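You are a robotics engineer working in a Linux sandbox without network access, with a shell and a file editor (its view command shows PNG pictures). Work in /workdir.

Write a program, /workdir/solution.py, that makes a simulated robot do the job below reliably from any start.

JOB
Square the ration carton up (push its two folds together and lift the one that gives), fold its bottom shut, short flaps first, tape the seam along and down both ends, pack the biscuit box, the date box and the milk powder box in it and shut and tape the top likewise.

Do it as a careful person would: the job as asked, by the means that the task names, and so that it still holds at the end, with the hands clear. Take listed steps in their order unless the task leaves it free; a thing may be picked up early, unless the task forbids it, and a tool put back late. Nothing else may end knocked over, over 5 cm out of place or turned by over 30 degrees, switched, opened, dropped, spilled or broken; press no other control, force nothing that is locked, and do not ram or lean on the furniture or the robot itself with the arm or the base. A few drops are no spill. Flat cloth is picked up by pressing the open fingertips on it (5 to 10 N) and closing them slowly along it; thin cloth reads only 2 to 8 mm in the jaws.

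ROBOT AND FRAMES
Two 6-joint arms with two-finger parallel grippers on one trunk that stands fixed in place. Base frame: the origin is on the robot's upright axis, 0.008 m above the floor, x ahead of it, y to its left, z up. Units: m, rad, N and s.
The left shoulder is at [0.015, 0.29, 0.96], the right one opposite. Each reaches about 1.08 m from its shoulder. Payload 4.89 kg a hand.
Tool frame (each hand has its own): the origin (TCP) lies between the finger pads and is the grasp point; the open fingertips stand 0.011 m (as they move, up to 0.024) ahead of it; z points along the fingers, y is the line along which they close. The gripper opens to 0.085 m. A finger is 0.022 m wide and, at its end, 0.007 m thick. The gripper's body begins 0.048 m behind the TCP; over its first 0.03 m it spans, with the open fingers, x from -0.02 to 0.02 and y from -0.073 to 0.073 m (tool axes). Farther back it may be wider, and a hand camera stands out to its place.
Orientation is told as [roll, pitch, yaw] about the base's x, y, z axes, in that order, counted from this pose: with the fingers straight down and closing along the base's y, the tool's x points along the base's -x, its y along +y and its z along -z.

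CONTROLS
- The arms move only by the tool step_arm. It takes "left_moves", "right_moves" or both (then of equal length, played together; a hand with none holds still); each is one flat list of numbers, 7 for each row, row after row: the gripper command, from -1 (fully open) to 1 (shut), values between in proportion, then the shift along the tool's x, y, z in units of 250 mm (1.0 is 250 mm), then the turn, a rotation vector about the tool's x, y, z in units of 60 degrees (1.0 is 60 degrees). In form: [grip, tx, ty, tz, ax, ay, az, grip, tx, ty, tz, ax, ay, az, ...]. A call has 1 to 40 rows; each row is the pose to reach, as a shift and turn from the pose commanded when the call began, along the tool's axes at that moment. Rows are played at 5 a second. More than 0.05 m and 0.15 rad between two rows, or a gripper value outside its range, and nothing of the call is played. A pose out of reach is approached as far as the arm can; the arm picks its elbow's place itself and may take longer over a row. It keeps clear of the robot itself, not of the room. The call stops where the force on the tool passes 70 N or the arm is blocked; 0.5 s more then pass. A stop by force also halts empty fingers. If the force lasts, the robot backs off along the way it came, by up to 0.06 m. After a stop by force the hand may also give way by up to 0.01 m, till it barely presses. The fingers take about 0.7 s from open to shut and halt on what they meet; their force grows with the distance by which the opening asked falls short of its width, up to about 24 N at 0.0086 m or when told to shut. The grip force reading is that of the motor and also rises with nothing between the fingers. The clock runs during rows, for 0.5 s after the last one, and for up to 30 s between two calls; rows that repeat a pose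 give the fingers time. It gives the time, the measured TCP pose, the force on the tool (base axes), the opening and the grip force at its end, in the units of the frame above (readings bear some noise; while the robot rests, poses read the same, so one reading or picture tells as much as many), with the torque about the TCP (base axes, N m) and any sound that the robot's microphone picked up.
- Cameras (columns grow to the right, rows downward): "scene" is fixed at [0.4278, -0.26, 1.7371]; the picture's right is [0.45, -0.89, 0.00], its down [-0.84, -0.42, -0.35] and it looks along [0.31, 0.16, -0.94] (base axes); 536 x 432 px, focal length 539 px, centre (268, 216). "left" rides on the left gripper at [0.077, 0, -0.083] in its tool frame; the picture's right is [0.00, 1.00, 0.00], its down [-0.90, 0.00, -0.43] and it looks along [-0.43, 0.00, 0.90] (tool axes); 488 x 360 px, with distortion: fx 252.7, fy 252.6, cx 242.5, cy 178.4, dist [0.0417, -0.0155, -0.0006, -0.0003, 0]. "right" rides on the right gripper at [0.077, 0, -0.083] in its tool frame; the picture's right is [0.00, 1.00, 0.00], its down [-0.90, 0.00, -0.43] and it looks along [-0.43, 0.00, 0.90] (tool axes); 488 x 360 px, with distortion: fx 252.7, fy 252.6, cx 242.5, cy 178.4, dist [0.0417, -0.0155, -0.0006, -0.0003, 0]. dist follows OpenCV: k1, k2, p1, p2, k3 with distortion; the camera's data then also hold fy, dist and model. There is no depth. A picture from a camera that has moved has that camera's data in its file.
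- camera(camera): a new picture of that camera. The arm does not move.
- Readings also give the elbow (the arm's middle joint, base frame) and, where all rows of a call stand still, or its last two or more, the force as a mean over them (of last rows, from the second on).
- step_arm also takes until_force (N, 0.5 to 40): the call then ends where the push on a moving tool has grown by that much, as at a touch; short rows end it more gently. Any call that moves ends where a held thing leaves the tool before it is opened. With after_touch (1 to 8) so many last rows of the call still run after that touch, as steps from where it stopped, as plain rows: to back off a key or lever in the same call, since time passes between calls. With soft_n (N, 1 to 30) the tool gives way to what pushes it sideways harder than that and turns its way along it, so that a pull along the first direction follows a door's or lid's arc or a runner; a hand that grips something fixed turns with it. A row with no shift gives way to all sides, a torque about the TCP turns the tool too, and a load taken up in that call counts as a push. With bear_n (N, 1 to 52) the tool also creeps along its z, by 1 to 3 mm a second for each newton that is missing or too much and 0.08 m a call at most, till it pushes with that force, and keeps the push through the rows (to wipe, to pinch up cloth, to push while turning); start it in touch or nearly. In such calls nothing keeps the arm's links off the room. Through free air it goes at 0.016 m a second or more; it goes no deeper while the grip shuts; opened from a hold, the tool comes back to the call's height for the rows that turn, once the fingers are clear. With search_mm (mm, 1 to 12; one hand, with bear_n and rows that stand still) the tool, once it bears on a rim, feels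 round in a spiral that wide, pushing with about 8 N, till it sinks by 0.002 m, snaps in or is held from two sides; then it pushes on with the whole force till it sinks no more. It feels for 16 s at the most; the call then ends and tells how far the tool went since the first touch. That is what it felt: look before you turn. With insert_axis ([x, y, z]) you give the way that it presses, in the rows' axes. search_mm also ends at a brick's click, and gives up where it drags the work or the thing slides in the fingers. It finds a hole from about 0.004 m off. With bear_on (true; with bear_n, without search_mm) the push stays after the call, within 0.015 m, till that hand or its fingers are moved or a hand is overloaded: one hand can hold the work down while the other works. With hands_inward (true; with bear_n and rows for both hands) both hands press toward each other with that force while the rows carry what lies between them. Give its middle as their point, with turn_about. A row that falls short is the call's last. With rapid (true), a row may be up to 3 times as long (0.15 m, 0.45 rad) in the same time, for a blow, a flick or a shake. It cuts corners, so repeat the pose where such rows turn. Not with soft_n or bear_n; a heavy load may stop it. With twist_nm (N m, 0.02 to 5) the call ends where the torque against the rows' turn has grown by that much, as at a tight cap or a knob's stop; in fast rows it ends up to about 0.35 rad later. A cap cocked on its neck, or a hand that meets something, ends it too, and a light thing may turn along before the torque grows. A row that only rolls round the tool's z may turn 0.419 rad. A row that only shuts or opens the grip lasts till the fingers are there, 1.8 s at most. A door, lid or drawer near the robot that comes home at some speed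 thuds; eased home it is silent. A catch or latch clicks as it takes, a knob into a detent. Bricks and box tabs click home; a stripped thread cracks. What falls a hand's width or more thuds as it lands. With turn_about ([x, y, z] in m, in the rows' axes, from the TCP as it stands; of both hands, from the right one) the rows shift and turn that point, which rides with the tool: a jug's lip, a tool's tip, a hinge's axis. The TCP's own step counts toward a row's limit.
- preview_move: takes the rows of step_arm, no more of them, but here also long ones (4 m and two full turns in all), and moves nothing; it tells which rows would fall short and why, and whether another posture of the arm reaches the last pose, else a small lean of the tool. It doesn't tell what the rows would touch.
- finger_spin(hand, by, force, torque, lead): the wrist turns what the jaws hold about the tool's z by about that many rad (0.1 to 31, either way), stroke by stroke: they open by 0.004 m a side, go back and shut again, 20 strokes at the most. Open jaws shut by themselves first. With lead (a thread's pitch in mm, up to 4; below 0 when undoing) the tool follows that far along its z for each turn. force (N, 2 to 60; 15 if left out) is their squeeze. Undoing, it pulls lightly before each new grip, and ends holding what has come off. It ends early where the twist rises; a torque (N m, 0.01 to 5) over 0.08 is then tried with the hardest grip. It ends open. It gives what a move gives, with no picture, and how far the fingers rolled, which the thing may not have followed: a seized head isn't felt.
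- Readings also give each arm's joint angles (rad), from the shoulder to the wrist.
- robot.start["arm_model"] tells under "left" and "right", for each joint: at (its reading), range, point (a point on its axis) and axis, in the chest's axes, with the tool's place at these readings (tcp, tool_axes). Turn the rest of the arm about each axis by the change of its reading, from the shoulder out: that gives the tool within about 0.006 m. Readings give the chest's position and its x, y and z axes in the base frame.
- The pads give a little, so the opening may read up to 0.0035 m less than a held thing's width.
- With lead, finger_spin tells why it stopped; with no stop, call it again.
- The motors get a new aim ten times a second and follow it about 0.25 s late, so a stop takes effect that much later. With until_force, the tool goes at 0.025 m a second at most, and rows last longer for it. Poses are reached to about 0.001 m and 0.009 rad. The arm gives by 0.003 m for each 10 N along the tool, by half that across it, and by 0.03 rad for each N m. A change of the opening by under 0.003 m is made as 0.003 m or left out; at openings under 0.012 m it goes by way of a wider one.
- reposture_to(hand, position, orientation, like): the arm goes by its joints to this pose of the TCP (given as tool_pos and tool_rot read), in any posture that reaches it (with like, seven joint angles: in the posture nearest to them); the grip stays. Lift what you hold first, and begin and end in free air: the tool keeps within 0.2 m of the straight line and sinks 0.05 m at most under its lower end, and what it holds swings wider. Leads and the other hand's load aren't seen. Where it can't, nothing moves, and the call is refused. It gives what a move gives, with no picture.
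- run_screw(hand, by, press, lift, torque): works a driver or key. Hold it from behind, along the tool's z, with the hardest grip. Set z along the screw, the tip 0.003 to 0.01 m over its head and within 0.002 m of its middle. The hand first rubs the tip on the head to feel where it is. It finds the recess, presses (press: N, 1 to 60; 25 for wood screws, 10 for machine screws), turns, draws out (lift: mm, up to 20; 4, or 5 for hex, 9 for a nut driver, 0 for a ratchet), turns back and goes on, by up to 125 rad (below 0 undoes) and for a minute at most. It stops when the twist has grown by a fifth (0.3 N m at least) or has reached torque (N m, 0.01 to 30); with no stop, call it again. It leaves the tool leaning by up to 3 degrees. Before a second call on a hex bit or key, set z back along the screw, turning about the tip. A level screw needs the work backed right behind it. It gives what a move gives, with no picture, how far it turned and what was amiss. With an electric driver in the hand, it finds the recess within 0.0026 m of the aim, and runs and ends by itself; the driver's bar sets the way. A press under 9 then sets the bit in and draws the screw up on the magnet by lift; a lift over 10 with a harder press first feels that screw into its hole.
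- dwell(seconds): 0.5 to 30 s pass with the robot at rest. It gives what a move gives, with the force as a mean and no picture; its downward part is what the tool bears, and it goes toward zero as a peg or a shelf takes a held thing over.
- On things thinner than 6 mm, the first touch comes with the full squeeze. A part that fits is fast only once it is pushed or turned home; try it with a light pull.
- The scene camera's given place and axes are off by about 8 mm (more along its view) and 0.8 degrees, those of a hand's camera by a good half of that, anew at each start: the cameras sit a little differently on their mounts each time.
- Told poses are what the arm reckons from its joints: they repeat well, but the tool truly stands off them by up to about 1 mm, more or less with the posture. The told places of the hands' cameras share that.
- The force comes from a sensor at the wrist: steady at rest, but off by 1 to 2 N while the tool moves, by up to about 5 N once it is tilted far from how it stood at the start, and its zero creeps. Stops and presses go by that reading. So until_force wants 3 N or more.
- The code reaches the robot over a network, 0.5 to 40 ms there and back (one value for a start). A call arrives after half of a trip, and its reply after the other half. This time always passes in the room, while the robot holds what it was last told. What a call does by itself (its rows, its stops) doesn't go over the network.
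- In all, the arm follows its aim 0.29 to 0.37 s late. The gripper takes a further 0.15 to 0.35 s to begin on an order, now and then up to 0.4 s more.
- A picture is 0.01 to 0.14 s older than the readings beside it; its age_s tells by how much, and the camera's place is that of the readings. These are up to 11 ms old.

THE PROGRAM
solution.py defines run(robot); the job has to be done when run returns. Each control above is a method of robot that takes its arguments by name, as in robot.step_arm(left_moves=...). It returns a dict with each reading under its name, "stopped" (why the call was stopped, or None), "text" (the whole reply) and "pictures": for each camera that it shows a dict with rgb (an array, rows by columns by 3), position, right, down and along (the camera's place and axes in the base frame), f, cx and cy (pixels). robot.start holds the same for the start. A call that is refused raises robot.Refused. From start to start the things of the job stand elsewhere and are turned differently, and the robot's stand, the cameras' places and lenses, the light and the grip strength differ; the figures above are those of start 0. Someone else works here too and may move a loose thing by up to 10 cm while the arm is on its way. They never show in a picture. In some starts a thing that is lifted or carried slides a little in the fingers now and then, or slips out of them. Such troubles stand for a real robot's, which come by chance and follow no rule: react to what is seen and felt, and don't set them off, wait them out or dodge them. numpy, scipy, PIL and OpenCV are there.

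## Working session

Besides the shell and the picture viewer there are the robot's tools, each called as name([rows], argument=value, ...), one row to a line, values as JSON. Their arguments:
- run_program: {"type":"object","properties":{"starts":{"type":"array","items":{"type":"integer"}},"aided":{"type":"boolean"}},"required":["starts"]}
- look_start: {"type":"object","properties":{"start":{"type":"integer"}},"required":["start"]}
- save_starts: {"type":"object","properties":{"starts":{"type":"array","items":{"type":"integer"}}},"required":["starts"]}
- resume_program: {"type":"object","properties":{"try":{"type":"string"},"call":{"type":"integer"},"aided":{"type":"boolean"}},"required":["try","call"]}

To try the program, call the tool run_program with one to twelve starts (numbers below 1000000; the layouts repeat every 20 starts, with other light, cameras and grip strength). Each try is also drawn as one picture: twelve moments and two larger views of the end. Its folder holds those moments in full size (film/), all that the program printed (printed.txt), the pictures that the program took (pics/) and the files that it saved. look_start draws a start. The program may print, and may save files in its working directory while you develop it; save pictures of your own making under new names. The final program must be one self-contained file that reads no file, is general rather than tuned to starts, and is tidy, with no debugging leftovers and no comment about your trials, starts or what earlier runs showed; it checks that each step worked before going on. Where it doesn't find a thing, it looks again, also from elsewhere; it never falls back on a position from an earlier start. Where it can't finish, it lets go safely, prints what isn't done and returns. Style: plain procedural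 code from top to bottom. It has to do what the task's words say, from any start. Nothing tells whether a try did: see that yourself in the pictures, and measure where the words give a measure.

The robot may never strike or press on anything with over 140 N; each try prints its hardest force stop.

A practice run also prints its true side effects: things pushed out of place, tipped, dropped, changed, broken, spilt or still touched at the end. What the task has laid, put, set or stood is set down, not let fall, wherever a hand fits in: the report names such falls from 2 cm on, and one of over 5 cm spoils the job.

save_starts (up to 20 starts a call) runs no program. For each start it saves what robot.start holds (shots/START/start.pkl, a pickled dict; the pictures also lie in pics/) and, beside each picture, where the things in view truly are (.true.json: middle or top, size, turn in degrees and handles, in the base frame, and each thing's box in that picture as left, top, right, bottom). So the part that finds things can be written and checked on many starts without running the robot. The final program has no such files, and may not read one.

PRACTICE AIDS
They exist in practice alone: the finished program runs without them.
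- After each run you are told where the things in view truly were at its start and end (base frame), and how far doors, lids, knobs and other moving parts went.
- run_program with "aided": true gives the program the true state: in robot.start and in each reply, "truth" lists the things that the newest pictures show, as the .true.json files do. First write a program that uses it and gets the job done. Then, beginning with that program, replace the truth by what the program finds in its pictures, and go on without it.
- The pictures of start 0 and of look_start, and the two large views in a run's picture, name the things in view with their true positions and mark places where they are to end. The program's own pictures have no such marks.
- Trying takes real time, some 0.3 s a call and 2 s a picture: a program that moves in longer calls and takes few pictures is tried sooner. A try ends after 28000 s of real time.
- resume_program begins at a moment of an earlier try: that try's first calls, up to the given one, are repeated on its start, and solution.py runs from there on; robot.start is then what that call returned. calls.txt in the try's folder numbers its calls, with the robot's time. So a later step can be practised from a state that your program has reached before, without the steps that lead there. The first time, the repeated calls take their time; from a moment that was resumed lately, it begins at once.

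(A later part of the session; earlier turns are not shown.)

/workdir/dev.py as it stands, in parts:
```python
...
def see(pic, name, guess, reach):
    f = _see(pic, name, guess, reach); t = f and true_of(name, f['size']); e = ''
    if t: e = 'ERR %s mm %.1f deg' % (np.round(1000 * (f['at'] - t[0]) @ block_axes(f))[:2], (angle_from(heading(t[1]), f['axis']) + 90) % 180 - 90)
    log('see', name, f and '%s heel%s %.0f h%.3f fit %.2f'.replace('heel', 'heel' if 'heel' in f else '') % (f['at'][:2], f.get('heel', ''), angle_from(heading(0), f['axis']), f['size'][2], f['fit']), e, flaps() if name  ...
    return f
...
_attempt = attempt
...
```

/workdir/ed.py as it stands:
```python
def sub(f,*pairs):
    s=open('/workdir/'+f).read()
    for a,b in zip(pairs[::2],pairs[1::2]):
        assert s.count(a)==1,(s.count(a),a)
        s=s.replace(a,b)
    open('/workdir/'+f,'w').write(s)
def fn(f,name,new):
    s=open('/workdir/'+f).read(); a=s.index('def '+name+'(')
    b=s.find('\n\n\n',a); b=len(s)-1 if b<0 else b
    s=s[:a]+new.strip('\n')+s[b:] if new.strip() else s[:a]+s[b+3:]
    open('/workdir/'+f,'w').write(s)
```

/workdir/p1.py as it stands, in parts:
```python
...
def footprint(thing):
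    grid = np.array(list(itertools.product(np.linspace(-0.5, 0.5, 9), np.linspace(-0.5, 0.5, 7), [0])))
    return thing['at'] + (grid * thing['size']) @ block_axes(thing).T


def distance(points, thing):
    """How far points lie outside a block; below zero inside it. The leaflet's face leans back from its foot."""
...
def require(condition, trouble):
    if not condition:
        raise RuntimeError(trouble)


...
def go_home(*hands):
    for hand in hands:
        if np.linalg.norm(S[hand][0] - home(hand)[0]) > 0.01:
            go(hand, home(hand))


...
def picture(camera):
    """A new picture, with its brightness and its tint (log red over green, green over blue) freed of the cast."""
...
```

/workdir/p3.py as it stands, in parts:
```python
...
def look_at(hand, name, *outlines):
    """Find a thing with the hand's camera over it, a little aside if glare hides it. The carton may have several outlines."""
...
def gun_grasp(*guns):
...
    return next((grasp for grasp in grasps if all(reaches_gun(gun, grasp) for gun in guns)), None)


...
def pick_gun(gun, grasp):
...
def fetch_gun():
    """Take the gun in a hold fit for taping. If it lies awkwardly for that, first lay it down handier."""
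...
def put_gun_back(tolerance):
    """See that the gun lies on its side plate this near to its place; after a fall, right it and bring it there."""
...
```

```bash
cd /workdir && sed -n 1,330p p3.py
```

```text
# ---------------------------------------------------------------- looking around

def search(hand, name, guess):
    """Look all over the table for a thing, first with the scene camera, then from several places with the hand's."""
    go_home(hand)
    found = see(picture('scene'), name, guess, 0.7)
    for x, y in ((0, 0), (0.15, 0.2), (0, 0.4), (0.25, 0.45)):
        if not found:
            go(hand, shifted(home(hand), [x, y * SIDE[hand], 0]))
            found = see(picture(hand), name, guess, 0.7)
    require(found, 'the %s is nowhere to be seen' % name)
    return found


def look_at(hand, name, *outlines):
    """Find a thing with the hand's camera over it, a little aside if glare hides it. The carton may have several outlines."""
    S['opening'][hand] = 0.085
    aside = np.zeros(3)
    for look in range(6):
        before = THINGS[name]
        go(hand, viewpoint(hand, dict(before, at=before['at'] + aside)))
        pic = picture(hand)
        found = [see(pic, name, dict(before, size=size), 0.15) for size in outlines or [before['size']]]
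        if any(found):
            THINGS[name] = max(filter(None, found), key=lambda thing: thing['fit'])
            if np.linalg.norm(THINGS[name]['at'] - before['at']) > 0.03:
                continue
            if THINGS[name]['fit'] > 0.52 - 0.02 * look:
                return THINGS[name]
        elif aside.any():
            THINGS[name] = search(hand, name, before)
        aside = 0.05 * heading(130 * look)
    raise RuntimeError('the %s cannot be made out from above' % name)


def confirm(hand, name):
    """A last look before the hand closes in, in case someone has moved the thing. A second look from above overrules it."""
    thing = THINGS[name]
    if np.linalg.norm(thing['at'] - S['doubted']) > 0.005:
        found = see(picture(hand), name, thing, 0.15)
        if not found or np.linalg.norm(found['at'] - thing['at']) > 0.006 + 0.09 * thing['size'][1]:
            S['doubted'] = thing['at']
            raise RuntimeError('the %s seems to have been moved' % name)


def survey():
    """Find the things and the table's edges."""
    move({hand: home(hand) for hand in SIDE})
    pics = [picture(camera) for camera in ('scene', 'left', 'right')]
    for name in ('carton', 'leaflet', 'tape gun', *BOXES):
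        hand = 'left' if name in BOXES else 'right'
        guess = block([0.6, -0.15], heading(-90), FLAT)
        if name == 'leaflet':
            guess = block(THINGS['carton']['at'] + 0.4 * leftward(THINGS['carton']['axis']), THINGS['carton']['axis'], LEAFLET)
        THINGS[name] = see(pics[0], name, guess, 0.7) or search(hand, name, guess)
        go_home(hand)
    S['table top'] = see_table(pics)


def feel_table():
    """Touch a bare spot of the table to learn its height."""
    spots = itertools.product(places_near(dict(THINGS['carton'], size=(0.05, 0.07, 0)), 0.02, 0.6, [0]), SIDE)
    spot, hand = next(((spot, hand) for spot, hand in spots if exceed(clearances(spot, obstacles()), 0.04) and
                       room(hand, flat_pose(hand, spot, 0, 0), None, obstacles()) > 0.03), (None, None))
    require(spot, 'there is no bare spot to feel the table at')
    S['opening'][hand] = 0.05
    go(hand, flat_pose(hand, spot, 0, 0.06))
    require(touch_down(hand, 0.11) and S[hand][0][2] < S['table'] + 0.047, 'the table is not where the cameras show it')
    S['table'] = measured(hand)[0][2] - 0.022
    for name, thing in THINGS.items():
        THINGS[name] = block(thing['at'], thing['axis'], thing['size'])
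    nudge({hand: 0.08 * UP})


def calibrate(hand):
    """Learn how the cameras sit on their mounts, from how a box seems to shift as the hand's camera turns over it."""
    go_home(other(hand))
    name = min(BOXES, key=lambda name: abs(np.linalg.norm(THINGS[name]['at'] - shoulder(hand)) - 0.6))
    box = look_at(hand, name)
    outward = level(box['at'] - shoulder(hand))
    sights = []
    for axis in (outward, -outward, outward):
        go(hand, viewpoint(hand, box, [axis]))
        sights.append(see(picture(hand), name, box, 0.04))
    require(all(sights) and np.linalg.norm(sights[0]['at'] - sights[2]['at']) < 0.003, 'the %s has been moved' % name)
    place = (sights[1]['at'] + sights[2]['at']) / 2
    S['mount'][hand] = S[hand][1].T @ (place - sights[2]['at'])
    go_home(hand)
    from_scene = see(picture('scene'), name, box, 0.04)
    if from_scene:
        S['mount']['scene'] = S['mount']['scene'] + place - from_scene['at']


# ---------------------------------------------------------------- handling the boxes and the gun

def attempt(hands, step, *arguments):
    """Do a step. After a mishap, clear these hands and do it again; each step begins from what it finds."""
    for tries in itertools.count(1):
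        try:
            if tries > 1:
                clear_hands(*hands)
            return step(*arguments)
        except RuntimeError as trouble:
            if tries == 8:
                raise
            print('Trying again, since', trouble)


def clear_hands(*hands):
    """Let go of the carton; then, the upper hand first, draw back, put back what it carries and go home."""
    for hand in hands:
        if not S['load'][hand] and S['opening'][hand] < 0.07:
            grip({hand: S['reply'][hand + '_grip_width'] + 0.012})
    for hand in sorted(hands, key=lambda hand: -S[hand][0][2]):
        if any(distance(S[hand][0], thing) < 0.04 for thing in obstacles()):
            for shift in (0.01 * UP - 0.04 * S[hand][1][:, 2], 0.04 * UP):
                with contextlib.suppress(RuntimeError):
                    nudge({hand: shift}, 0.01)
        if S['load'][hand] == 'tape gun':
            set_gun_down()
        elif S['load'][hand]:
            set_box_down(hand, THINGS[S['load'][hand]], S['tilt'], 0.06)
        go_home(hand)


def box_grasps(box):
    """The ways to take a box that are within reach, the plainest first: hand, tilt, and the box by either end."""
    for tilt, hand in itertools.product((0, 20, 35), SIDE):
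        away = np.copysign(1, box['axis'] @ (box['at'] - shoulder(hand)))
        for turned in (dict(box, axis=sign * box['axis']) for sign in (away, -away)):
            if all(room(hand, box_pose(turned, tilt, lift), None, obstacles(*BOXES)) > 0.01 for lift in (0, 0.1)):
                yield hand, tilt, turned


def pick_box(name):
    """Take a box with a light grip and lift it. Gives the hand."""
    hand = next(box_grasps(THINGS[name]), ['left'])[0]
    go_home(other(hand))
    grasp = next(box_grasps(look_at(hand, name)), None)
    require(grasp, 'the %s is out of reach' % name)
    hand, S['tilt'], box = grasp
    THINGS[name] = box
    go_home(other(hand))
    go(hand, box_pose(box, S['tilt'], 0.08))
    confirm(hand, name)
    S['opening'][hand] = BOXES[name][1] + 0.02
    move({hand: box_pose(box, S['tilt'], 0.045)}, 0.01)
    approach({hand: box_pose(box, S['tilt'], 0)})
    for opening in np.arange(BOXES[name][1] - 0.003, BOXES[name][2] - 0.006, -0.003):
        grip({hand: opening})
        if holding(hand):
            S['load'][hand] = name
            nudge({hand: 0.06 * UP}, 0.015)
            return hand
    raise RuntimeError('the fingers missed the ' + name)


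def set_box_down(hand, place, tilt, height):
    """Bring the box over a place at this height, lower it till it stands, and let go."""
    go(hand, box_pose(place, tilt, height))
    touched = move({hand: box_pose(place, tilt, 0.012)}, 0.005, 7) or touch_down(hand, 0.03)
    require(touched and S[hand][0][2] < box_pose(place, tilt, 0.045)[0][2], 'the box did not come down on its place')
    THINGS[S['load'][hand]], S['load'][hand] = place, None
    grip({hand: S['opening'][hand] + 0.012})
    nudge({hand: height * UP}, 0.02)


def parked(name, box, zones, margin):
    """Whether the box lies apart from the other things and the zones."""
    return exceed(clearances(box, [*(grown(THINGS[n], 0.01, 0.015) for n in BOXES if n != name), *zones]), margin)


def handy(box, margin):
    """Whether the left hand can take the box from straight above, as it must to pack it."""
    farther = dict(box, at=box['at'] + margin * level(box['at'] - shoulder('left')))
    return next(box_grasps(farther), [])[:2] == ('left', 0)


def set_box_aside(hand, zones):
    """Set the held box down clear of the zones, and handy for packing if there is room for that."""
    name = S['load'][hand]
    places = places_near(THINGS[name], 0.02, 0.6, range(-90, 91, 30))
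    for anywhere, margin, place in itertools.product((False, True), (0.025, 0.008), places):
        if parked(name, place, [THINGS['carton'], *zones], margin) and (anywhere or handy(place, margin)) and \
                all(room(hand, box_pose(place, S['tilt'], lift), None, obstacles()) > 0.015 for lift in (0, 0.1)):
            return set_box_down(hand, place, S['tilt'], 0.06)
    raise RuntimeError('there is no room to set the %s aside' % name)


def park_box(name, zones):
    set_box_aside(pick_box(name), zones)


def clear_zones(zones):
    """Set aside the boxes that are in the way, first the one with most room for the fingers."""
    def finger_room(name):
        fingers = footprint(dict(THINGS[name], size=(0.045, 0.09, 0)))
        return min(distance(fingers, THINGS[n]).min() for n in BOXES if n != name)

    for _ in range(2 * len(BOXES)):
        in_the_way = [name for name in BOXES if not parked(name, THINGS[name], zones, 0.0)]
        if in_the_way:
            attempt(SIDE, park_box, max(in_the_way, key=finger_room), zones)


def reaches_gun(gun, grasp, righted=False, margin=0.006):
    others, left_arm = obstacles('tape gun', *BOXES), surroundings('right')[2]
    poses = (lying_gun_pose(gun, grasp, gap, lift, righted) for gap, lift in ((0, 0), (0.09, 0), (0, 0.05), (0, 0.09)))
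    return all(room('right', pose, None, others, left_arm) > margin for pose in poses)


def gun_grasp(*guns):
    """The tilt, slant and swivel of the firmest hold that the arm reaches at all these places of the gun, or None."""
    grasps = itertools.product((0, 12, -12, 24, -24), range(BEST_SLANT, -17, -4), (0, 4, -4, 8, -8))
    return next((grasp for grasp in grasps if all(reaches_gun(gun, grasp) for gun in guns)), None)


def find_gun():
    """Find the gun. If it has fallen where the fingers cannot take it, draw it out of there."""
    for _ in range(4):
        gun = look_at('right', 'tape gun')
        if distance(footprint(gun), THINGS['leaflet']).min() < 0:
            go_home('right')
            THINGS['leaflet'] = see(picture('scene'), 'leaflet', THINGS['leaflet'], 0.25) or THINGS['leaflet']
        if gun_grasp(gun):
            return gun
        drag_gun(gun)
    raise RuntimeError('the tape gun is out of reach')


def pick_gun(gun, grasp):
    width = GUN_GRIP_WIDTH[gun['heel']]
    go('right', lying_gun_pose(gun, grasp, 0.09))
    if not gun['heel']:
        confirm('right', 'tape gun')
    S['opening']['right'] = width + 0.033
    move({'right': lying_gun_pose(gun, grasp, 0.06)}, 0.008)
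    approach({'right': lying_gun_pose(gun, grasp)})
    grip({'right': 0.0})
    require(0.75 * width < S['reply']['right_grip_width'] < width + 0.012, 'the fingers missed the tape gun')
    S['load']['right'], S['gun grasp'] = 'tape gun', grasp
    S['hold'] = gun_hold(grasp[1] if gun['heel'] else max(grasp[1], LEAST_SLANT - 4), heel=gun['heel'])
    nudge({'right': 0.07 * UP}, 0.015)


def check_hold():
    """See how the gun sits in the fingers, and that it has not shifted too far for taping."""
    seen = see_hold(picture('right'))
    if seen:
        S['hold'] = gun_hold(*seen)
        require(LEAST_SLANT - 6 < seen[0] < BEST_SLANT + 10 and abs(seen[1]) < 0.015, 'the tape gun has shifted in the fingers')


def set_gun_down(next_grasp=None):
    """Set the held gun down as near to its place as there is room to right it, and to take it again in the way named."""
    heel, grasp = THINGS['tape gun']['heel'], S['gun grasp']
    places = [dict(place, heel=heel) for place in places_near(S['gun place'], 0.03, 0.21, range(-120, 121, 15))]
    free = min(0.01, *gun_clearances(S['gun place'])) - 0.001
    for roll, place in itertools.product((np.pi, 2 * np.pi), places):
        if reaches_gun(place, grasp, True) and exceed(gun_clearances(place), free) and \
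                (heel or not next_grasp or reaches_gun(place, next_grasp, margin=0.015)) and \
                (not heel or abs(joints('right', lying_gun_pose(place, grasp, righted=True)) - joints('right', S['right']))[5] < roll):
            break
    else:
        raise RuntimeError('there is no room to set the tape gun down')
    pose = lying_gun_pose(place, grasp, 0, -0.012, True)
    go('right', hovering_gun_pose(place['at'], pose[1]))
    require(move({'right': pose}, 0.003, 6) or heel, 'the tape gun did not come down on the table')
    THINGS['tape gun'], S['load']['right'] = place, None
    grip({'right': GUN_GRIP_WIDTH[heel] + 0.033})
    move({'right': lying_gun_pose(place, grasp, 0.09, 0, True)}, 0.015)


def fetch_gun():
    """Take the gun in a hold fit for taping. If it lies awkwardly for that, first lay it down handier."""
    for _ in range(6):
        gun = find_gun()
        pick_gun(gun, gun_grasp(gun))
        if not gun['heel'] and not S['gun grasp'][0] and S['gun grasp'][1] >= LEAST_SLANT:
            return
        set_gun_down((0, BEST_SLANT, 0))
    raise RuntimeError('the tape gun does not come to lie handy')


def put_gun_back(tolerance):
    """See that the gun lies on its side plate this near to its place; after a fall, right it and bring it there."""
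    for tries in range(8):
        if S['load']['right']:
            set_gun_down()
        gun = look_at('right', 'tape gun')
        if not gun['heel'] and offset(gun, S['gun place']) < tolerance + 0.004 * tries:
            return
        gun = find_gun()
        pick_gun(gun, not gun['heel'] and gun_grasp(gun, S['gun place']) or gun_grasp(gun))
    raise RuntimeError('the tape gun does not come to lie at its place')


# ---------------------------------------------------------------- handling the carton

def carry(shift, degrees=0.0, axis=UP, contact=(0, 0, 0)):
    """Move both hands as one: shift them, and turn them about the middle between their points of contact."""
    middle = np.mean([S[hand][0] + S[hand][1] @ contact for hand in SIDE], axis=0)
    count = 1 + int(max(np.linalg.norm(shift) / 0.012, abs(degrees) / 3))
    turns = [(t, turn(axis, t * degrees)) for t in np.arange(1, count + 1) / count]
    play({hand: [(middle + t * shift + r @ (S[hand][0] - middle), r @ S[hand][1]) for t, r in turns] for hand in SIDE})


def hover_over_flat(flat):
    """Both hands over the flat carton's two halves, leaning only where they would not reach otherwise."""
    for hand in ('right', 'left'):
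        poses = [flat_pose(hand, flat, 0.14, 0.137 + 0.022 * np.sin(np.radians(tilt)), tilt) for tilt in (0, 15, 30)]
        S['opening'][hand] = 0.085
        go(hand, max(poses, key=lambda pose: min(room(hand, pose), 0.02)))
    confirm('right', 'carton')
    S['opening'].update(left=0.05, right=0.05)


def choose_sites():
    """Choose where to square the carton and where to shut it."""
    S['gun place'], S['hold'] = look_at('right', 'tape gun'), gun_hold(BEST_SLANT)
    S['squaring site'] = find_site(look_at('right', 'carton'), squaring_poses)
    S['site'] = find_site(block([0.53, 0.03], heading(160), BOTTOM_OPEN), closing_poses)


def make_room():
    """Set boxes aside and slide the flat carton to where both hands can square it."""
    goal = S['squaring site']
    for tolerance in (0.008, 0.012, 0.016, 0.02, 0.03):
```

```bash
cd /workdir && sed -n 331,660p p3.py
```

```text
        go_home('left')
        flat = look_at('right', 'carton')
        clear_zones([between(flat, goal, 0.3), between(flat, goal, 0.6), grown(goal, 0.05, 0.01), grown(S['site'], 0.04, 0.04),
                     *low_parts(goal, squaring_poses), *low_parts(S['site'], closing_poses)])
        if offset(flat, goal) < tolerance:
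            return flat
        hover_over_flat(flat)
        nudge({hand: -0.12 * UP for hand in SIDE}, 0.02)
        tare(*SIDE)
        for hand in SIDE:
            press({hand: -UP}, 10)
        carry(goal['at'] - flat['at'], angle_from(flat['axis'], goal['axis']))
        nudge({hand: 0.05 * UP for hand in SIDE}, 0.01)
        THINGS['carton'] = goal
    raise RuntimeError('the flat carton does not slide to its place')


def push_folds_together():
    """Squeeze the flat carton between its two folds and lift the right one, till the walls stand."""
    flat = make_room()
    inward = {hand: -SIDE[hand] * flat['axis'] for hand in SIDE}
    hover_over_flat(flat)
    move({hand: flat_pose(hand, flat, FLAT[0] / 2 + 0.012, 0.025) for hand in SIDE}, 0.025)
    approach({hand: flat_pose(hand, flat, FLAT[0] / 2 + 0.012, 0.0015) for hand in SIDE})
    tare(*SIDE)
    nudge({hand: 0.01 * inward[hand] for hand in SIDE}, 0.002)
    press(inward, 32)
    squeeze = (S['left'][0] - fold_pose('left', flat, 0)[0]) @ flat['axis']
    angles = [*np.linspace(2.5, 10, 20), *np.linspace(11, 30, 15), *np.linspace(32, 85, 25)]
    play({hand: [fold_pose(hand, flat, a, np.interp(a, [6, 30], [squeeze, 0])) for a in angles] for hand in SIDE})
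    play({hand: [fold_pose(hand, flat, a) for a in np.linspace(85, 10, 25)] for hand in SIDE})
    nudge({hand: 0.02 * UP - 0.03 * inward[hand] for hand in SIDE}, 0.01)
    nudge({hand: 0.13 * UP for hand in SIDE})
    S['tube'] = block(flat['at'] - HALF_WIDTH * flat['axis'], flat['axis'], TUBE)
    THINGS['carton'] = dict(flat, size=(*FLAT[:2], 0.12))


def look_at_walls():
    """Find the opened carton from over its left and its right side. Gives the angle of its walls."""
    go_home('left')
    S['opening']['right'] = 0.085
    pics = []
    for aside in (-0.12, 0.24):
        go('right', viewpoint('right', dict(S['tube'], at=S['tube']['at'] + aside * S['tube']['axis'])))
        pics.append(picture('right'))
    S['tube'], wall = see_walls(pics, S['tube'])
    shear, height, _ = 2 * HALF_WIDTH * heading(wall)
    size = (TUBE[0] + abs(shear), TUBE[1], height + 0.02) if wall > 12 else FLAT
    THINGS['carton'] = block(S['tube']['at'] + shear / 2 * S['tube']['axis'], S['tube']['axis'], size)
    return wall


def bend_creases(wall, bend):
    """Pin the carton down by its lower flap, push the wall that leans out this far past square, and hold it there."""
    at, axis = S['tube']['at'], S['tube']['axis']
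    flat = block(at + HALF_WIDTH * axis, axis, FLAT)
    start = 75 - abs(wall - 90)

    def sided(pose):
        return shifted(pose, 2 * ((at - pose[0]) @ axis) * axis) if wall > 90 else pose

    S['opening'].update(left=0.04, right=0.05)
    go_home('right')
    go('left', sided(pin_pose(flat, 0.165, 0.06)))
    approach({'left': sided(pin_pose(flat, 0.12, 0.012))})
    tare('left')
    press({'left': -UP}, 12)
    go('right', sided(shifted(fold_pose('right', flat, start), 0.08 * UP + 0.03 * axis)))
    move({'right': sided(fold_pose('right', flat, start))}, 0.02)
    play({'right': [sided(fold_pose('right', flat, angle)) for angle in np.linspace(start, 90 + bend, 40)]})
    S['reply'] = S['robot'].dwell(seconds=20)
    play({'right': [sided(fold_pose('right', flat, angle)) for angle in np.linspace(90 + bend, 60, 20)]})
    nudge({'right': 0.1 * UP})
    THINGS['carton'] = block(at, axis, (FLAT[0], *TUBE[1:]))
    go_home('right')
    move({'left': sided(pin_pose(flat, 0.12, 0.015))}, 0.004)
    move({'left': sided(pin_pose(flat, 0.165, 0.06))}, 0.02)


def square_up():
    """Open the carton and bend its creases past square, further each time, till the walls stay upright."""
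    before, bend = 90, 0
    for rounds in range(8):
        if THINGS['carton']['size'] == FLAT:
            push_folds_together()
        wall = look_at_walls()
        if abs(wall - 90) < 3 + 0.7 * rounds:
            THINGS['carton'] = S['tube']
            return
        if THINGS['carton']['size'] != FLAT:
            bend = min(bend + 0.55 * abs(wall - 90), 60) if (wall - 90) * (before - 90) > 0 else 38
            bend_creases(wall, bend)
            before = wall
    raise RuntimeError("the carton's walls do not stay upright")


def tip_over(middle, across, half, landing):
    """Squeeze two walls about this middle, lift the carton, tip it a quarter turn away and set it down."""
    inward = {hand: -SIDE[hand] * across for hand in SIDE}
    for hand in ('right', 'left'):
        S['opening'][hand] = 0.06
        go(hand, roll_pose(hand, middle, across, half + 0.05, 40))
    approach({hand: roll_pose(hand, middle, across, half + 0.008, 40) for hand in SIDE})
    tare(*SIDE)
    press(inward, 10)
    carry((S['table'] + 0.205 - middle[2]) * UP)
    require(push(inward) > 3, 'the carton slipped from between the hands')
    carry(np.zeros(3), -90, across, (-0.011, 0, 0.019))
    require(push(inward) > 3, 'the carton slipped from between the hands')
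    carry((landing + 0.012 - 0.205) * UP)
    nudge({hand: -0.022 * UP for hand in SIDE}, 0.0015, 3.5)
    nudge({hand: -0.05 * inward[hand] for hand in SIDE}, 0.005)


def tip_carton(before, after):
    """Tip the carton from one way of standing to the next, and see that it stands so."""
    for _ in range(3):
        go_home('left')
        carton = look_at('right', 'carton', before, after)
        at, axis = carton['at'], carton['axis']
        if carton['size'] == after:
            return
        if after == BOTTOM_OPEN:
            tip_over(at + 0.089 * UP, axis, HALF_LENGTH, 0.136)
        elif after == ON_END:
            tip_over(at + 0.135 * UP, leftward(axis), HALF_WIDTH, 0.124)
            at = at + 0.041 * axis
        else:
            at = at - 0.041 * axis
            tip_over(at + 0.124 * UP, leftward(axis), HALF_WIDTH, 0.054)
        THINGS['carton'] = block(at, axis, after)
    raise RuntimeError('the carton does not tip over')


def bring_to_site():
    """Carry the open carton by its short flaps to the site, unless it stands there."""
    for _ in range(4):
        go_home('left')
        carton, site = look_at('right', 'carton'), S['site']
        carton['axis'] = np.copysign(1, carton['axis'] @ heading(125)) * carton['axis']
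        if offset(carton, site) < 0.02:
            return carton
        for hand in ('right', 'left'):
            S['opening'][hand] = 0.07
            go(hand, carry_pose(hand, carton, 0.07))
        approach({hand: carry_pose(hand, carton, 0) for hand in SIDE})
        for opening in (0.012, 0.0):
            grip({hand: opening for hand in SIDE})
        for shift, degrees in ((0.07 * UP, 0), (site['at'] - carton['at'], angle_from(carton['axis'], site['axis'])), (-0.05 * UP, 0)):
            require(all(holding(hand) for hand in SIDE), 'the fingers have no hold on the short flaps')
            carry(shift, degrees)
        THINGS['carton'] = dict(site, size=carton['size'])
        nudge({hand: -0.022 * UP for hand in SIDE}, 0.002, 4)
        grip({hand: 0.04 for hand in SIDE})
        nudge({hand: 0.07 * UP for hand in SIDE}, 0.02)
    raise RuntimeError('the carton does not come to stand at its site')


def shut_flaps():
    """Fold the short flaps, then the long ones. The left hand stays, holding them down across the seam."""
    carton = bring_to_site()

    def come_to(hand, flap, opening):
        S['opening'][hand] = opening
        go(hand, shifted(flap_pose(carton, flap, 0, 0.02), 0.07 * UP))
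        approach({hand: flap_pose(carton, flap, 0, 0.02)})
        move({hand: flap_pose(carton, flap, 0)}, 0.008)

    def fold(hand, flap, start, end):
        play({hand: [flap_pose(carton, flap, angle) for angle in np.linspace(start, end, (end - start) // 4 + 1)]})

    come_to('right', 'far', 0.085)
    come_to('left', 'near', 0.0)
    angles = np.linspace(0, 94, 30)
    play({'right': [flap_pose(carton, 'far', angle) for angle in angles],
          'left': [flap_pose(carton, 'near', np.interp(angle, [0, 30, 65], [0, 35, 95])) for angle in angles]})
    nudge({'left': 0.11 * UP + 0.05 * carton['axis']})

    S['opening']['left'] = 0.045
    move({'left': flap_pose(carton, 'corner', 0, 0.06)})
    move({'left': flap_pose(carton, 'corner', 0)}, 0.015)
    for opening in (0.012, 0.0):
        grip({'left': opening})
    require(holding('left'), 'the fingers missed the long flap')
    fold('left', 'corner', 0, 62)
    left = -leftward(carton['axis'])
    nudge({'right': 0.02 * UP + 0.005 * left}, 0.005)
    nudge({'right': 0.06 * UP + 0.01 * left})
    S['opening']['right'] = 0.0
    move({'right': flap_pose(carton, 'right', 62, 0.04)})
    tare('right')
    move({'right': flap_pose(carton, 'right', 62, -0.001)}, 0.006)
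    grip({'left': 0.015})
    move({'left': flap_pose(carton, 'corner', 62, 0.06)}, 0.015)
    fold('right', 'right', 62, 90)
    press({'right': -UP}, 10)

    beyond = shifted(flap_pose(carton, 'left', 0, 0.02), 0.04 * UP)
    move({'left': flap_pose(carton, 'corner', 30, 0.07)})
    move({'left': shifted(beyond, 0.08 * carton['axis'] - 0.08 * left)})
    S['opening']['left'] = 0.05
    move({'left': beyond})
    tare('left')
    move({'left': flap_pose(carton, 'left', 0, 0.018)}, 0.02)
    fold('left', 'left', 0, 90)
    nudge({'left': -0.006 * UP}, 0.003)
    nudge({'right': 0.1 * UP - 0.05 * left}, 0.02)
    press({'left': -UP}, 24)
    THINGS['carton'] = dict(carton, size=BOTTOM_SHUT if carton['size'] == BOTTOM_OPEN else TOP_SHUT)
    require(abs(measured('left')[0][2] - flap_pose(carton, 'left', 90)[0][2]) < 0.006, 'the flaps do not lie flat')


def lay_tape(start, end, way, tilt):
    """Roll the gun along the carton between two places, pressing it on. Every 2 cm of tape is heard leaving the roll."""
    carton = THINGS['carton']
    lengths = round(np.linalg.norm(np.subtract(end, start)) / 0.02)
    strokes = max(2 * lengths, 1)
    for force in (6.5, 8, 10):
        check_hold()
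        first, last = tape_pose(carton, *start, tilt), tape_pose(carton, *end, tilt)
        move({'right': shifted(first, -0.02 * way)}, 0.008)
        tare('right')
        press({'right': way}, force, 0.04)
        for _ in range(strokes):
            nudge({'right': (last[0] - first[0]) / strokes}, 0.004)
            press({'right': way}, force)
        move({'right': shifted(last, -0.02 * way)}, 0.004)
        if S['heard'].pop('rip', 0) > lengths:
            return
    raise RuntimeError('the tape does not take')


def tape_seam():
    """One strip: up the far end, along the seam and down the near end, where it is torn off on the gun's blade."""
    carton = THINGS['carton']
    near, left = carton['axis'], -leftward(carton['axis'])
    wall = HALF_LENGTH + HALF_BOARD
    fetch_gun()
    for tilt in np.linspace(-40, GUN_UPRIGHT, 6):
        poses = [tape_pose(carton, -wall - 0.025, height, tilt) for height in (0.05, -0.053)]
        if all(room('right', pose, 'tape gun', obstacles('carton')) > 0.012 for pose in poses):
            break
    go('right', poses[0])
    press({'left': -UP}, 24)
    S['heard'].clear()
    lay_tape((-wall, -0.051), (-wall, -0.005), near, tilt)
    move({'right': tape_pose(carton, -wall - 0.018, 0.02, tilt)}, 0.004)
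    move({'right': tape_pose(carton, -wall - 0.014, 0.02, GUN_UPRIGHT)})
    lay_tape((-0.112, 0), (-0.01, 0), -UP, GUN_UPRIGHT)

    nudge({'left': 0.03 * UP + 0.01 * near}, 0.005)
    nudge({'left': 0.1 * left + 0.03 * UP})
    go('left', steady_pose(carton, 0.04))
    move({'left': steady_pose(carton, 0.004)}, 0.01)
    tare('left')
    press({'left': -UP}, 24)
    lay_tape((0.01, 0), (0.112, 0), -UP, GUN_UPRIGHT)
    move({'right': tape_pose(carton, wall + 0.02, 0.016, GUN_UPRIGHT)}, 0.004)
    move({'right': tape_pose(carton, wall + 0.02, 0.016, GUN_LEANING)})
    lay_tape((wall, -0.011), (wall, -0.018), -near, GUN_LEANING)
    lay_tape((wall, -0.03), (wall, -0.053), -near, GUN_LEANING)
    move({'right': tape_pose(carton, wall + 0.035, 0.06, GUN_LEANING - 35)}, 0.008)
    require('snap' in S['heard'], 'the tape did not tear off')
    nudge({'left': 0.06 * UP + 0.02 * left}, 0.008)


def spread_boxes(carton):
    """Open the fingers between the two boxes in the carton, which slides them apart for the third."""
    gap = berth(carton, BOXES['date box'], 0)
    S['opening']['left'] = 0.0
    go('left', box_pose(gap, 0, 0.2))
    approach({'left': box_pose(gap, 0, 0.008)})
    for opening in (0.03, 0.06, 0.08, 0.06):
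        grip({'left': opening})
    nudge({'left': 0.2 * UP}, 0.02)


def pack(name, along):
    """Lay a box across the carton's floor, this far from the middle, unless it lies in there already."""
    go_home('right')
    carton = look_at('left', 'carton')
    inside = see(picture('left'), name, carton, 0.12)
    if inside and distance(inside['at'], carton) < 0:
        THINGS[name] = inside
        return
    if along == 0:
        spread_boxes(carton)
    for _ in range(3):
        hand = pick_box(name)
        if hand == 'left' and S['tilt'] == 0:
            return set_box_down(hand, berth(carton, BOXES[name], along), 0, 0.22)
        set_box_aside(hand, [])
    raise RuntimeError('the %s is beyond the left hand' % name)


def run(robot):
    S.update(robot=robot, reply=robot.start, table=ROUGH_TABLE_HEIGHT, heard=collections.Counter(), cast={}, zero={}, doubted=np.zeros(3),
             mount=dict.fromkeys(['scene', *SIDE], np.zeros(3)), opening=dict.fromkeys(SIDE, 0.085), load=dict.fromkeys(SIDE))
    S.update({hand: measured(hand) for hand in SIDE})
    THINGS.clear()
    steps = [('finding the things', SIDE, survey),
             ('feeling the table', SIDE, feel_table),
             ('setting up the left camera', SIDE, calibrate, 'left'),
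             ('setting up the right camera', SIDE, calibrate, 'right'),
             ('measuring the things', SIDE, survey),
             ('choosing where to work', SIDE, choose_sites),
             ('squaring the carton up', SIDE, square_up),
             ('standing it bottom up', SIDE, tip_carton, TUBE, BOTTOM_OPEN),
             ('shutting the bottom', SIDE, shut_flaps),
             ('taping the bottom', ['right'], tape_seam),
             ('laying the tape gun down', SIDE, put_gun_back, 0.15),
             ('tipping the carton on its end', SIDE, tip_carton, BOTTOM_SHUT, ON_END),
             ('standing it upright', SIDE, tip_carton, ON_END, TOP_OPEN),
             ('bringing it within reach', SIDE, bring_to_site),
             ('packing the biscuit box', SIDE, pack, 'biscuit box', -0.04),
             ('packing the date box', SIDE, pack, 'date box', 0.04),
             ('packing the milk powder box', SIDE, pack, 'milk powder box', 0),
             ('shutting the top', SIDE, shut_flaps),
             ('taping the top', ['right'], tape_seam),
             ('putting the tape gun back', SIDE, put_gun_back, 0.04)]
    try:
        while steps:
            attempt(*steps[0][1:])
            del steps[0]
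        print('The carton is packed and taped.')
    except (RuntimeError, robot.Refused) as trouble:
        print('Stopped, since %s. Not done: %s.' % (trouble, ', '.join(step[0] for step in steps)))
    with contextlib.suppress(RuntimeError, robot.Refused):
        clear_hands(*SIDE)
```

```bash
cd /workdir && cat dev.py mk.sh lg.sh ed.py fk.sh x_drop.py mc.py off.py
```

```text
# ======================= development wrapper
import pickle, base64, traceback, time, json, builtins
np.set_printoptions(precision=3, suppress=True, linewidth=200)
LOG = open('log.txt', 'w'); D = {'n': 0, 'T': {}}
def log(*a):
    builtins.print('%4d' % D['n'], *a, file=LOG); LOG.flush()
class Proxy:
    def __init__(self, r): self.r = r; self.start = r.start; self.Refused = r.Refused
    def __getattr__(self, k):
        def f(**a):
            D['n'] += 1; r = getattr(self.r, k)(**a)
            if k == 'camera':
                D['new'] = {t['name'].replace('ration carton ', ''): t for t in r.get('truth', [])}; D['T'].update(D['new'])
                pickle.dump((r['pictures'][a['camera']], a['camera'], D['new'], {k: v for k, v in S.items() if k not in ('robot', 'reply')}, {k: v for k, v in S['reply'].items() if k != 'pictures'}, dict(THINGS)), open('cam%04d.pkl' % D['n'], 'wb')) if KEEP else None
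            elif r.get('stopped') and 'as much as' not in r['stopped']: log('STOP', r['stopped'][:110])
            elif 'out of reach' in r['text']: log('REACH', [l for l in r['text'].split('\n') if 'reach' in l])
            if 'heard' in r['text']: log('  ', [l for l in r['text'].split('\n') if 'heard' in l], r['right_wrist_force']) if VERBOSE or 'rip' not in r['text'].split('heard')[1][:6] else None
            return r
        return f
def flaps():
    return ' '.join('%s=%.0f' % (''.join(w[0] for w in n.split()), t['now']) for n, t in sorted(D.get('new', {}).items()) if 'now' in t and abs(t['now']) >= 1.5)
def true_of(name, size):
    T = D.get('new', {})
    if name != 'carton':
        t = T.get('red tape gun' if name == 'tape gun' else name)
        return t and (np.array(t['centre']), t['yaw'])
    t = T.get('ration carton')
    if t and size == FLAT: return np.array(t['centre']) + 0.087 * heading(t['yaw']), t['yaw']
    if t and size == TUBE: return np.array(t['centre']), t['yaw']
    if 'left wall' in T and 'right wall' in T and size != ON_END:
        a, b = np.array(T['left wall']['centre']), np.array(T['right wall']['centre'])
        return (a + b) / 2, angle_from(heading(0), level(b - a))
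_see = see
def see(pic, name, guess, reach):
    f = _see(pic, name, guess, reach); t = f and true_of(name, f['size']); e = ''
    if t: e = 'ERR %s mm %.1f deg' % (np.round(1000 * (f['at'] - t[0]) @ block_axes(f))[:2], (angle_from(heading(t[1]), f['axis']) + 90) % 180 - 90)
    log('see', name, f and '%s heel%s %.0f h%.3f fit %.2f'.replace('heel', 'heel' if 'heel' in f else '') % (f['at'][:2], f.get('heel', ''), angle_from(heading(0), f['axis']), f['size'][2], f['fit']), e, flaps() if name == 'carton' else 'tilt %s' % D.get('new', {}).get('red tape gun' if name == 'tape gun' else name, {}).get('tilt'))
    return f
_see_walls = see_walls
def see_walls(*a):
    f, w = _see_walls(*a); t = true_of('carton', TUBE)
    log('walls', f['at'][:2], '%.1f wall %.1f' % (angle_from(heading(0), f['axis']), w), t and 'ERR %s mm %.1f deg' % (np.round(1000 * (f['at'] - t[0]) @ block_axes(f))[:2], angle_from(heading(t[1]), f['axis'])), flaps()); return f, w
_see_hold = see_hold
def see_hold(*a):
    h = _see_hold(*a); log('hold', h and (h[0], float(h[1]))); return h
_pick_gun = pick_gun
def pick_gun(g, grasp):
    log('pick gun', grasp, 'heel', g['heel']); _pick_gun(g, grasp)
_press = press
def press(ways, force, *a):
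    p = {h: S[h][0] for h in ways}; n = D['n']; _press(ways, force, *a)
    if VERBOSE: log('press', '+'.join(ways), '%.1f/%d' % (push(ways), force), 'went %.1f' % np.mean([1000 * (S[h][0] - p[h]) @ ways[h] for h in ways]), 'calls', D['n'] - n, *[measured(h)[0] for h in ways])
_grip = grip
def grip(o):
    _grip(o)
    if VERBOSE: log('grip', o, [(S['reply'][h + '_grip_width'], S['reply'][h + '_gripper_force']) for h in o])
_find_site = find_site
def find_site(*a):
    f = _find_site(*a); log('site', f['at'][:2], '%.0f' % angle_from(heading(0), f['axis']), 'off %.3f margin %.3f' % (offset(f, a[0]), min(site_gaps(f, a[1])))); return f
def print(*a):
    import sys, builtins
    e = sys.exc_info()[1]
    log('PRINT', *a, [(f.name, f.lineno) for f in traceback.extract_tb(e.__traceback__)][1:] if e else '', [S['reply'][h + '_wrist_force'] for h in SIDE] if e else ''); builtins.print(*a)
    if e: S['robot'].camera(camera='scene')
def ends():
    go_home('left'); c = THINGS['carton']; S['opening']['right'] = 0.085
    for sg in (-1, 1):
        for d, tilt, yaw, h in itertools.product((0.27, 0.22, 0.19), (0, 15, -15), (0, 30, -30, 60, -60, 90), (0.16, 0.24)):
            y = turn(UP, yaw) @ leftward(-sg * c['axis'])
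            p = placed(c['at'] + sg * d * c['axis'] + (c['size'][2] + h) * UP, frame(lean(leftward(y), tilt), y), CAMERA_ON_TOOL)
            if room('right', p, *surroundings('right')) > 0.03:
                go('right', p); pic = picture('right')
                P = c['at'] + sg * 0.124 * c['axis'] + (c['size'][2] + np.arange(0.02, -0.09, -0.001))[:, None, None] * UP + np.arange(-0.06, 0.06, 0.001)[None, :, None] * leftward(c['axis'])
                D.setdefault('ends', []).append(sample(pic, pic['rgb'], P)); break
        if sg < 0:
            go('right', viewpoint('right', c)); pic = picture('right')
            D.setdefault('ends', []).append(sample(pic, pic['rgb'], plane(c['at'] + c['size'][2] * UP, c['axis'], 0.14, 0.001)[85:195]))
    cv2.imwrite('tape.png', np.hstack([255 * (e / np.percentile(e, 80) * 0.7).clip(0, 1) for e in D['ends']])[..., ::-1].astype(np.uint8))
_attempt = attempt
def attempt(hands, step, *a):
    if step is park_box: return _attempt(hands, step, *a)
    if 'i' not in D:
        S['robot'] = Proxy(S['robot']); D['i'] = -1; D['first'] = 0
        if RESUME:
            D['first'], D['n'], s, t = pickle.loads(base64.b64decode(RESUME)); S.update(s, heard=S['heard']); S.setdefault('hold', gun_hold(48)); THINGS.update(t); THINGS['tape gun'].setdefault('heel', 0); S.setdefault('gun place', THINGS['tape gun']); S['gun grasp'] = S.get('gun grasp', (48, 0))[-2:]
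    i = D['i'] = D['i'] + 1
    if i < D['first'] or i > LAST + 1: return
    pickle.dump((i, D['n'], {k: v for k, v in S.items() if k not in ('robot', 'reply')}, dict(THINGS)), open('state%02d.pkl' % i, 'wb'))
    if i > LAST: return
    log('=== step', i, step.__name__, 't=%.0f' % S['reply']['time_s'])
    _attempt(hands, step, *a)
    if i == 3: log('table %.4f' % S['table'], [t['foot_top_z'][0] for n, t in D['T'].items() if n == 'date box'], {h: np.round(m * 1000, 1) for h, m in S['mount'].items()})
    if step is put_gun_back: ends()
_lay_tape = lay_tape
def lay_tape(*a):
    n = D['n']; _lay_tape(*a); log('taped', a[0], a[1], a[3], S['gun grasp'], 'hold %.0f %.3f' % (np.degrees(np.arcsin(S['hold'][1][0, 2])), S['hold'][0][0] - GUN_GRIP[0][0]), 'calls', D['n'] - n)
_run = run
def run(robot):
    _run(robot)
    if not BACK: return
    for h in SIDE: go(h, (np.array([0.42, -0.6 * SIDE[h], 1.15]), frame(lean(heading(180), 100), heading(90))))
    cv2.imwrite('back.png', np.hstack([picture(h)['rgb'][..., ::-1] for h in ('right', 'left')]))
BACK = False
#!/bin/bash
# mk.sh LAST VERBOSE [run.start step [camcall]]   ; EXTRA=file appends a dev file
cd /workdir; cat p1.py p2.py p3.py dev.py $EXTRA > solution.py
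R=None
if [ -n "$3" ]; then d=$(printf "runs/%03d_start%s" ${3%.*} ${3#*.}); f=$d/state$(printf %02d $4).pkl
if [ -n "$5" ]; then f=/tmp/st.pkl; python3 -c "import pickle;c=pickle.load(open('$d/cam%04d.pkl'%$5,'rb'));pickle.dump(($4,$5,c[3],c[5]),open('$f','wb'))"; fi
R="'$(base64 -w0 $f)'"; python3 -c "import pickle;print('$d resume at call',pickle.load(open('$f','rb'))[1])"; fi
echo "LAST, VERBOSE, KEEP, RESUME = $1, $2, True, $R" >> solution.py
python3 -m py_compile solution.py
#!/bin/bash
# lg.sh N : brief logs of the last N runs
cd /workdir; for d in $(ls -d runs/* | sort | tail -$1); do echo "## $d  $(grep '=== step' $d/log.txt | tail -1)"; grep -E "PRINT|REACH|STOP|table|thud${2:+|$2}" $d/log.txt | grep -v 'left the tool' | cut -c1-260 | head -${3:-8}; done
def sub(f,*pairs):
    s=open('/workdir/'+f).read()
    for a,b in zip(pairs[::2],pairs[1::2]):
        assert s.count(a)==1,(s.count(a),a)
        s=s.replace(a,b)
    open('/workdir/'+f,'w').write(s)
def fn(f,name,new):
    s=open('/workdir/'+f).read(); a=s.index('def '+name+'(')
    b=s.find('\n\n\n',a); b=len(s)-1 if b<0 else b
    s=s[:a]+new.strip('\n')+s[b:] if new.strip() else s[:a]+s[b+3:]
    open('/workdir/'+f,'w').write(s)
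#!/bin/bash
cd /workdir; export OMP_NUM_THREADS=1; A=(); B=(); i=0
for a in "$@"; do if ((i++ % 2)); then B+=($a); else A+=($a); fi; done
python3 fake.py ${A[@]} > /tmp/a.txt 2>&1 & python3 fake.py ${B[@]} > /tmp/b.txt 2>&1; wait; cat /tmp/a.txt /tmp/b.txt | cut -c1-420
_play = play
def play(paths, until_force=None):
    if 'drop' not in D or list(paths) != ['right']: return _play(paths, until_force)
    g = D.pop('drop'); P = paths['right']
    def over(p):
        c = on_held_gun(GUN_MIDDLE * [1, 1, 0], p, S['hold']); c[2] = S['table']
        return distance(c, S['table top']) < -0.1 and min(distance(c, t) for t in obstacles()) > 0.14
    ok = [i for i, p in enumerate(P) if over(p)] or [int(np.argmin([p[0][2] for p in P]))]
    i = g.choice(ok); _play({'right': P[:i + 1]})
    log('DROP', i, len(P), S['right'][0], 'up in gun', (S['right'][1] @ S['hold'][1].T)[2])
    S['load']['right'] = None; S['opening']['right'] = g.choice([0.023, 0.026, 0.04])
    _play({'right': P[i:i + 3] + [P[min(i + 2, len(P) - 1)]] * 3}); grip({'right': 0.085})
    raise RuntimeError('dropped')
def ends():
    g = np.random.default_rng(SEED); c = THINGS['carton']
    for k in range(COUNT):
        def out():
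            pick_gun(put_gun_back())
            if k % 2 == 0: D['drop'] = g
            try:
                go('right', tape_pose(c, -0.149, 0.05, -26))
                move({'right': tape_pose(c, -0.149, 0.06, -5)}); move({'right': tape_pose(c, 0.159, 0.06, 20)})
                D['drop'] = g; set_gun_down()
            except RuntimeError as e:
                D.pop('drop', None); log('   ', e)
        clear_hands(*SIDE)
        _attempt(SIDE, out)
        clear_hands(*SIDE)
        _attempt(SIDE, put_gun_back)
        log('RECOVERED', k)
SEED, COUNT = 1, 12
from off import *
import collections
g=np.random.default_rng(0); tot=collections.Counter()
class Got(Exception): pass
def play(p,*a): PATH[:]=p['right']; raise Got
PATH=[]
def path(a,b):
    S['right']=a
    try: go('right',b)
    except Got: return list(PATH)
    except RuntimeError: return None
for r in sys.argv[1:]:
    i,n,s,th=pickle.load(open(rundir(r)+'/state09.pkl','rb')); S.clear(); S.update(s); THINGS.clear(); THINGS.update(th)
    G0=dict(THINGS['tape gun'],heel=0); S['gun place']=G0; c=THINGS['carton']; L0=THINGS['leaflet']; gr=gun_grasp(G0); S['hold']=gun_hold(48); S['load']['right']='tape gun'
    for tilt in np.linspace(-40, GUN_UPRIGHT, 6):
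        poses = [tape_pose(c, -0.149, height, tilt) for height in (0.05, -0.053)]
        if all(room('right', pose, 'tape gun', obstacles('carton')) > 0.012 for pose in poses): break
    a=lying_gun_pose(G0,gr,0,0.07)
    P=path(a,poses[0])+path(tape_pose(c,0.159,0.06,20),a); C=collections.Counter()
    while sum(C.values())<40:
        S['hold']=gun_hold(48); S['load']['right']=None; THINGS['leaflet']=L0
        sp=on_held_gun(GUN_SPINE,P[g.integers(len(P))],S['hold']); h=sp[3,2]-S['table']
        heel=g.choice([0,90,180]) if h>0.15 else 0
        gun=dict(block(sp[3]+g.normal(0,0.22*h,3),heading(g.uniform(0,360)) if h>0.15 else level(sp[0]-sp[1]),GUN_SIZE),heel=heel); THINGS['tape gun']=gun
        pts=gun['at']+((GUN_SPINE[:3]-GUN_SPINE[3])*[1,np.cos(np.radians(heel)),0])@block_axes(gun).T; R=np.array([0.012,0.015,0.03 if heel==90 else 0.054])
        if (distance(pts,c)-R).min()<0: continue
        if distance(gun['at'],S['table top'])>0: C['off']+=1; continue
        push_=-(distance(pts,L0)-R).min()
        if push_>0: THINGS['leaflet']=dict(L0,at=L0['at']+push_*leftward(L0['axis']))
        k=gun_grasp(gun); tag='plain' if k and not k[0] else 'tilt'
        if not k:
            THINGS['leaflet']=dict(L0,at=THINGS['leaflet']['at']+0.025*leftward(L0['axis'])); k=gun_grasp(gun); tag='nudge'
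        if not k:
            THINGS['leaflet']=dict(L0,at=L0['at']+1); tag='LEAF%d'%heel
            if not gun_grasp(gun):
                THINGS['carton']=dict(c,at=c['at']+1); tag=('CARTON%d' if gun_grasp(gun) else 'REACH%d')%heel; THINGS['carton']=c
        else:
            if not path(home('right'),lying_gun_pose(gun,k,0.09)): tag='NOWAYIN'
            S['hold']=gun_hold(k[1],heel=heel); S['load']['right']='tape gun'
            if not path(lying_gun_pose(gun,k,0,0.07),shifted(home('right'),[0.1,0,-0.2])): tag='NOWAYOUT'
        C[tag]+=1; tot['pushed>5']+=push_>0.05
    tot+=C; print(r,dict(C),flush=True)
print(dict(tot))
import os
if os.path.exists("/workdir/v/a.png"): os.remove("/workdir/v/a.png")
import pickle, sys, glob, time
exec(open('/workdir/p1.py').read()+open('/workdir/p2.py').read()+open('/workdir/p3.py').read())
from ortho import mont, Image
np.set_printoptions(precision=3,suppress=True,linewidth=200)
class Fake:
    def __init__(s,p,c): s.r={'pictures':{c:p}}
    def camera(s,camera): return s.r
def rundir(r): return glob.glob('/workdir/runs/%03d_start%s'%(int(str(r).split('.')[0]), str(r).split('.')[1] if '.' in str(r) else '*'))[0]
def load(run,c):
    raw,cam,T,s,r,th=pickle.load(open(rundir(run)+'/cam%04d.pkl'%int(c),'rb')); S.clear(); S.update(s,reply=r,robot=Fake(raw,cam)); S['mount'].setdefault(cam,np.zeros(3)); THINGS.clear(); THINGS.update(th)
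    return picture(cam),T
def show(pic): return (255*(pic['rgb']/255.)**0.7).astype(np.uint8)
def draw(im,pic,f,col=(255,0,0),top=True):
    for z in (0,f['size'][2]) if top else (0,):
        P=f['at']+(np.array([[-.5,-.5,0],[.5,-.5,0],[.5,.5,0],[-.5,.5,0]])*f['size'])@block_axes(f).T+z*UP
        cv2.polylines(im,[np.stack(project(pic,P),-1).round().astype(np.int32)],True,col,1)
```

```bash
cd /workdir && cat > e.py <<'EOF'
from ed import *
fn('p3.py','find_gun','''
def find_gun():
    """Find the gun, and the leaflet too if the gun has fallen against that."""
    gun = look_at('right', 'tape gun')
    if distance(footprint(gun), THINGS['leaflet']).min() < 0 or not gun_grasp(gun):
        go_home('right')
        THINGS['leaflet'] = see(picture('scene'), 'leaflet', THINGS['leaflet'], 0.25) or THINGS['leaflet']
    require(gun_grasp(gun), 'the tape gun is out of reach')
    return gun
''')
sub('dev.py',"; S['gun grasp'] = S.get('gun grasp', (48, 0))[-2:]","; S['gun grasp'] = ((0,) + tuple(S.get('gun grasp', (48, 0))))[-3:]")
sub('mc.py',"PATH=[]\n","PATH=[]\nimport off; off.play=play\n")
sub('x_drop.py',"pick_gun(put_gun_back())","fetch_gun()","_attempt(SIDE, put_gun_back)","_attempt(SIDE, put_gun_back, 0.04)")
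EOF
python3 e.py; ls runs | tail -30; export OMP_NUM_THREADS=1; (time python3 mc.py 56.20 56.21 62.25 62.27) > /tmp/a.txt 2>&1 & (python3 mc.py 56.28 62.37 56.38 56.39) > /tmp/b.txt 2>&1; wait; cat /tmp/a.txt /tmp/b.txt
```

```text
051_start1
051_start2
051_start8
052_start10
052_start12
052_start13
052_start14
052_start15
052_start9
053_start10
054_start10
055_start10
056_start20
056_start21
056_start25
056_start27
056_start28
056_start37
056_start38
056_start39
057_start25
058_start25
059_start25
060_start25
061_start25
062_start20
062_start25
062_start27
062_start37
063_start25
56.20 {'plain': 39, 'tilt': 1}
56.21 {'plain': 39, 'off': 1}
62.25 {'LEAF180': 1, 'plain': 34, 'tilt': 3, 'CARTON90': 1, 'REACH90': 1}
62.27 {'plain': 34, 'tilt': 4, 'off': 2}
{'plain': 146, 'tilt': 8, 'off': 3, 'pushed>5': np.int64(6), 'LEAF180': 1, 'CARTON90': 1, 'REACH90': 1}

real	0m43.948s
user	0m42.780s
sys	0m0.033s
56.28 {'plain': 37, 'off': 2, 'NOWAYOUT': 1}
62.37 {'plain': 32, 'tilt': 2, 'off': 5, 'CARTON180': 1}
56.38 {'plain': 37, 'tilt': 2, 'CARTON180': 1}
56.39 {'plain': 34, 'off': 4, 'tilt': 1, 'REACH180': 1}
{'pushed>5': np.int64(18), 'plain': 140, 'off': 11, 'NOWAYOUT': 1, 'tilt': 5, 'CARTON180': 2, 'REACH180': 1}
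```

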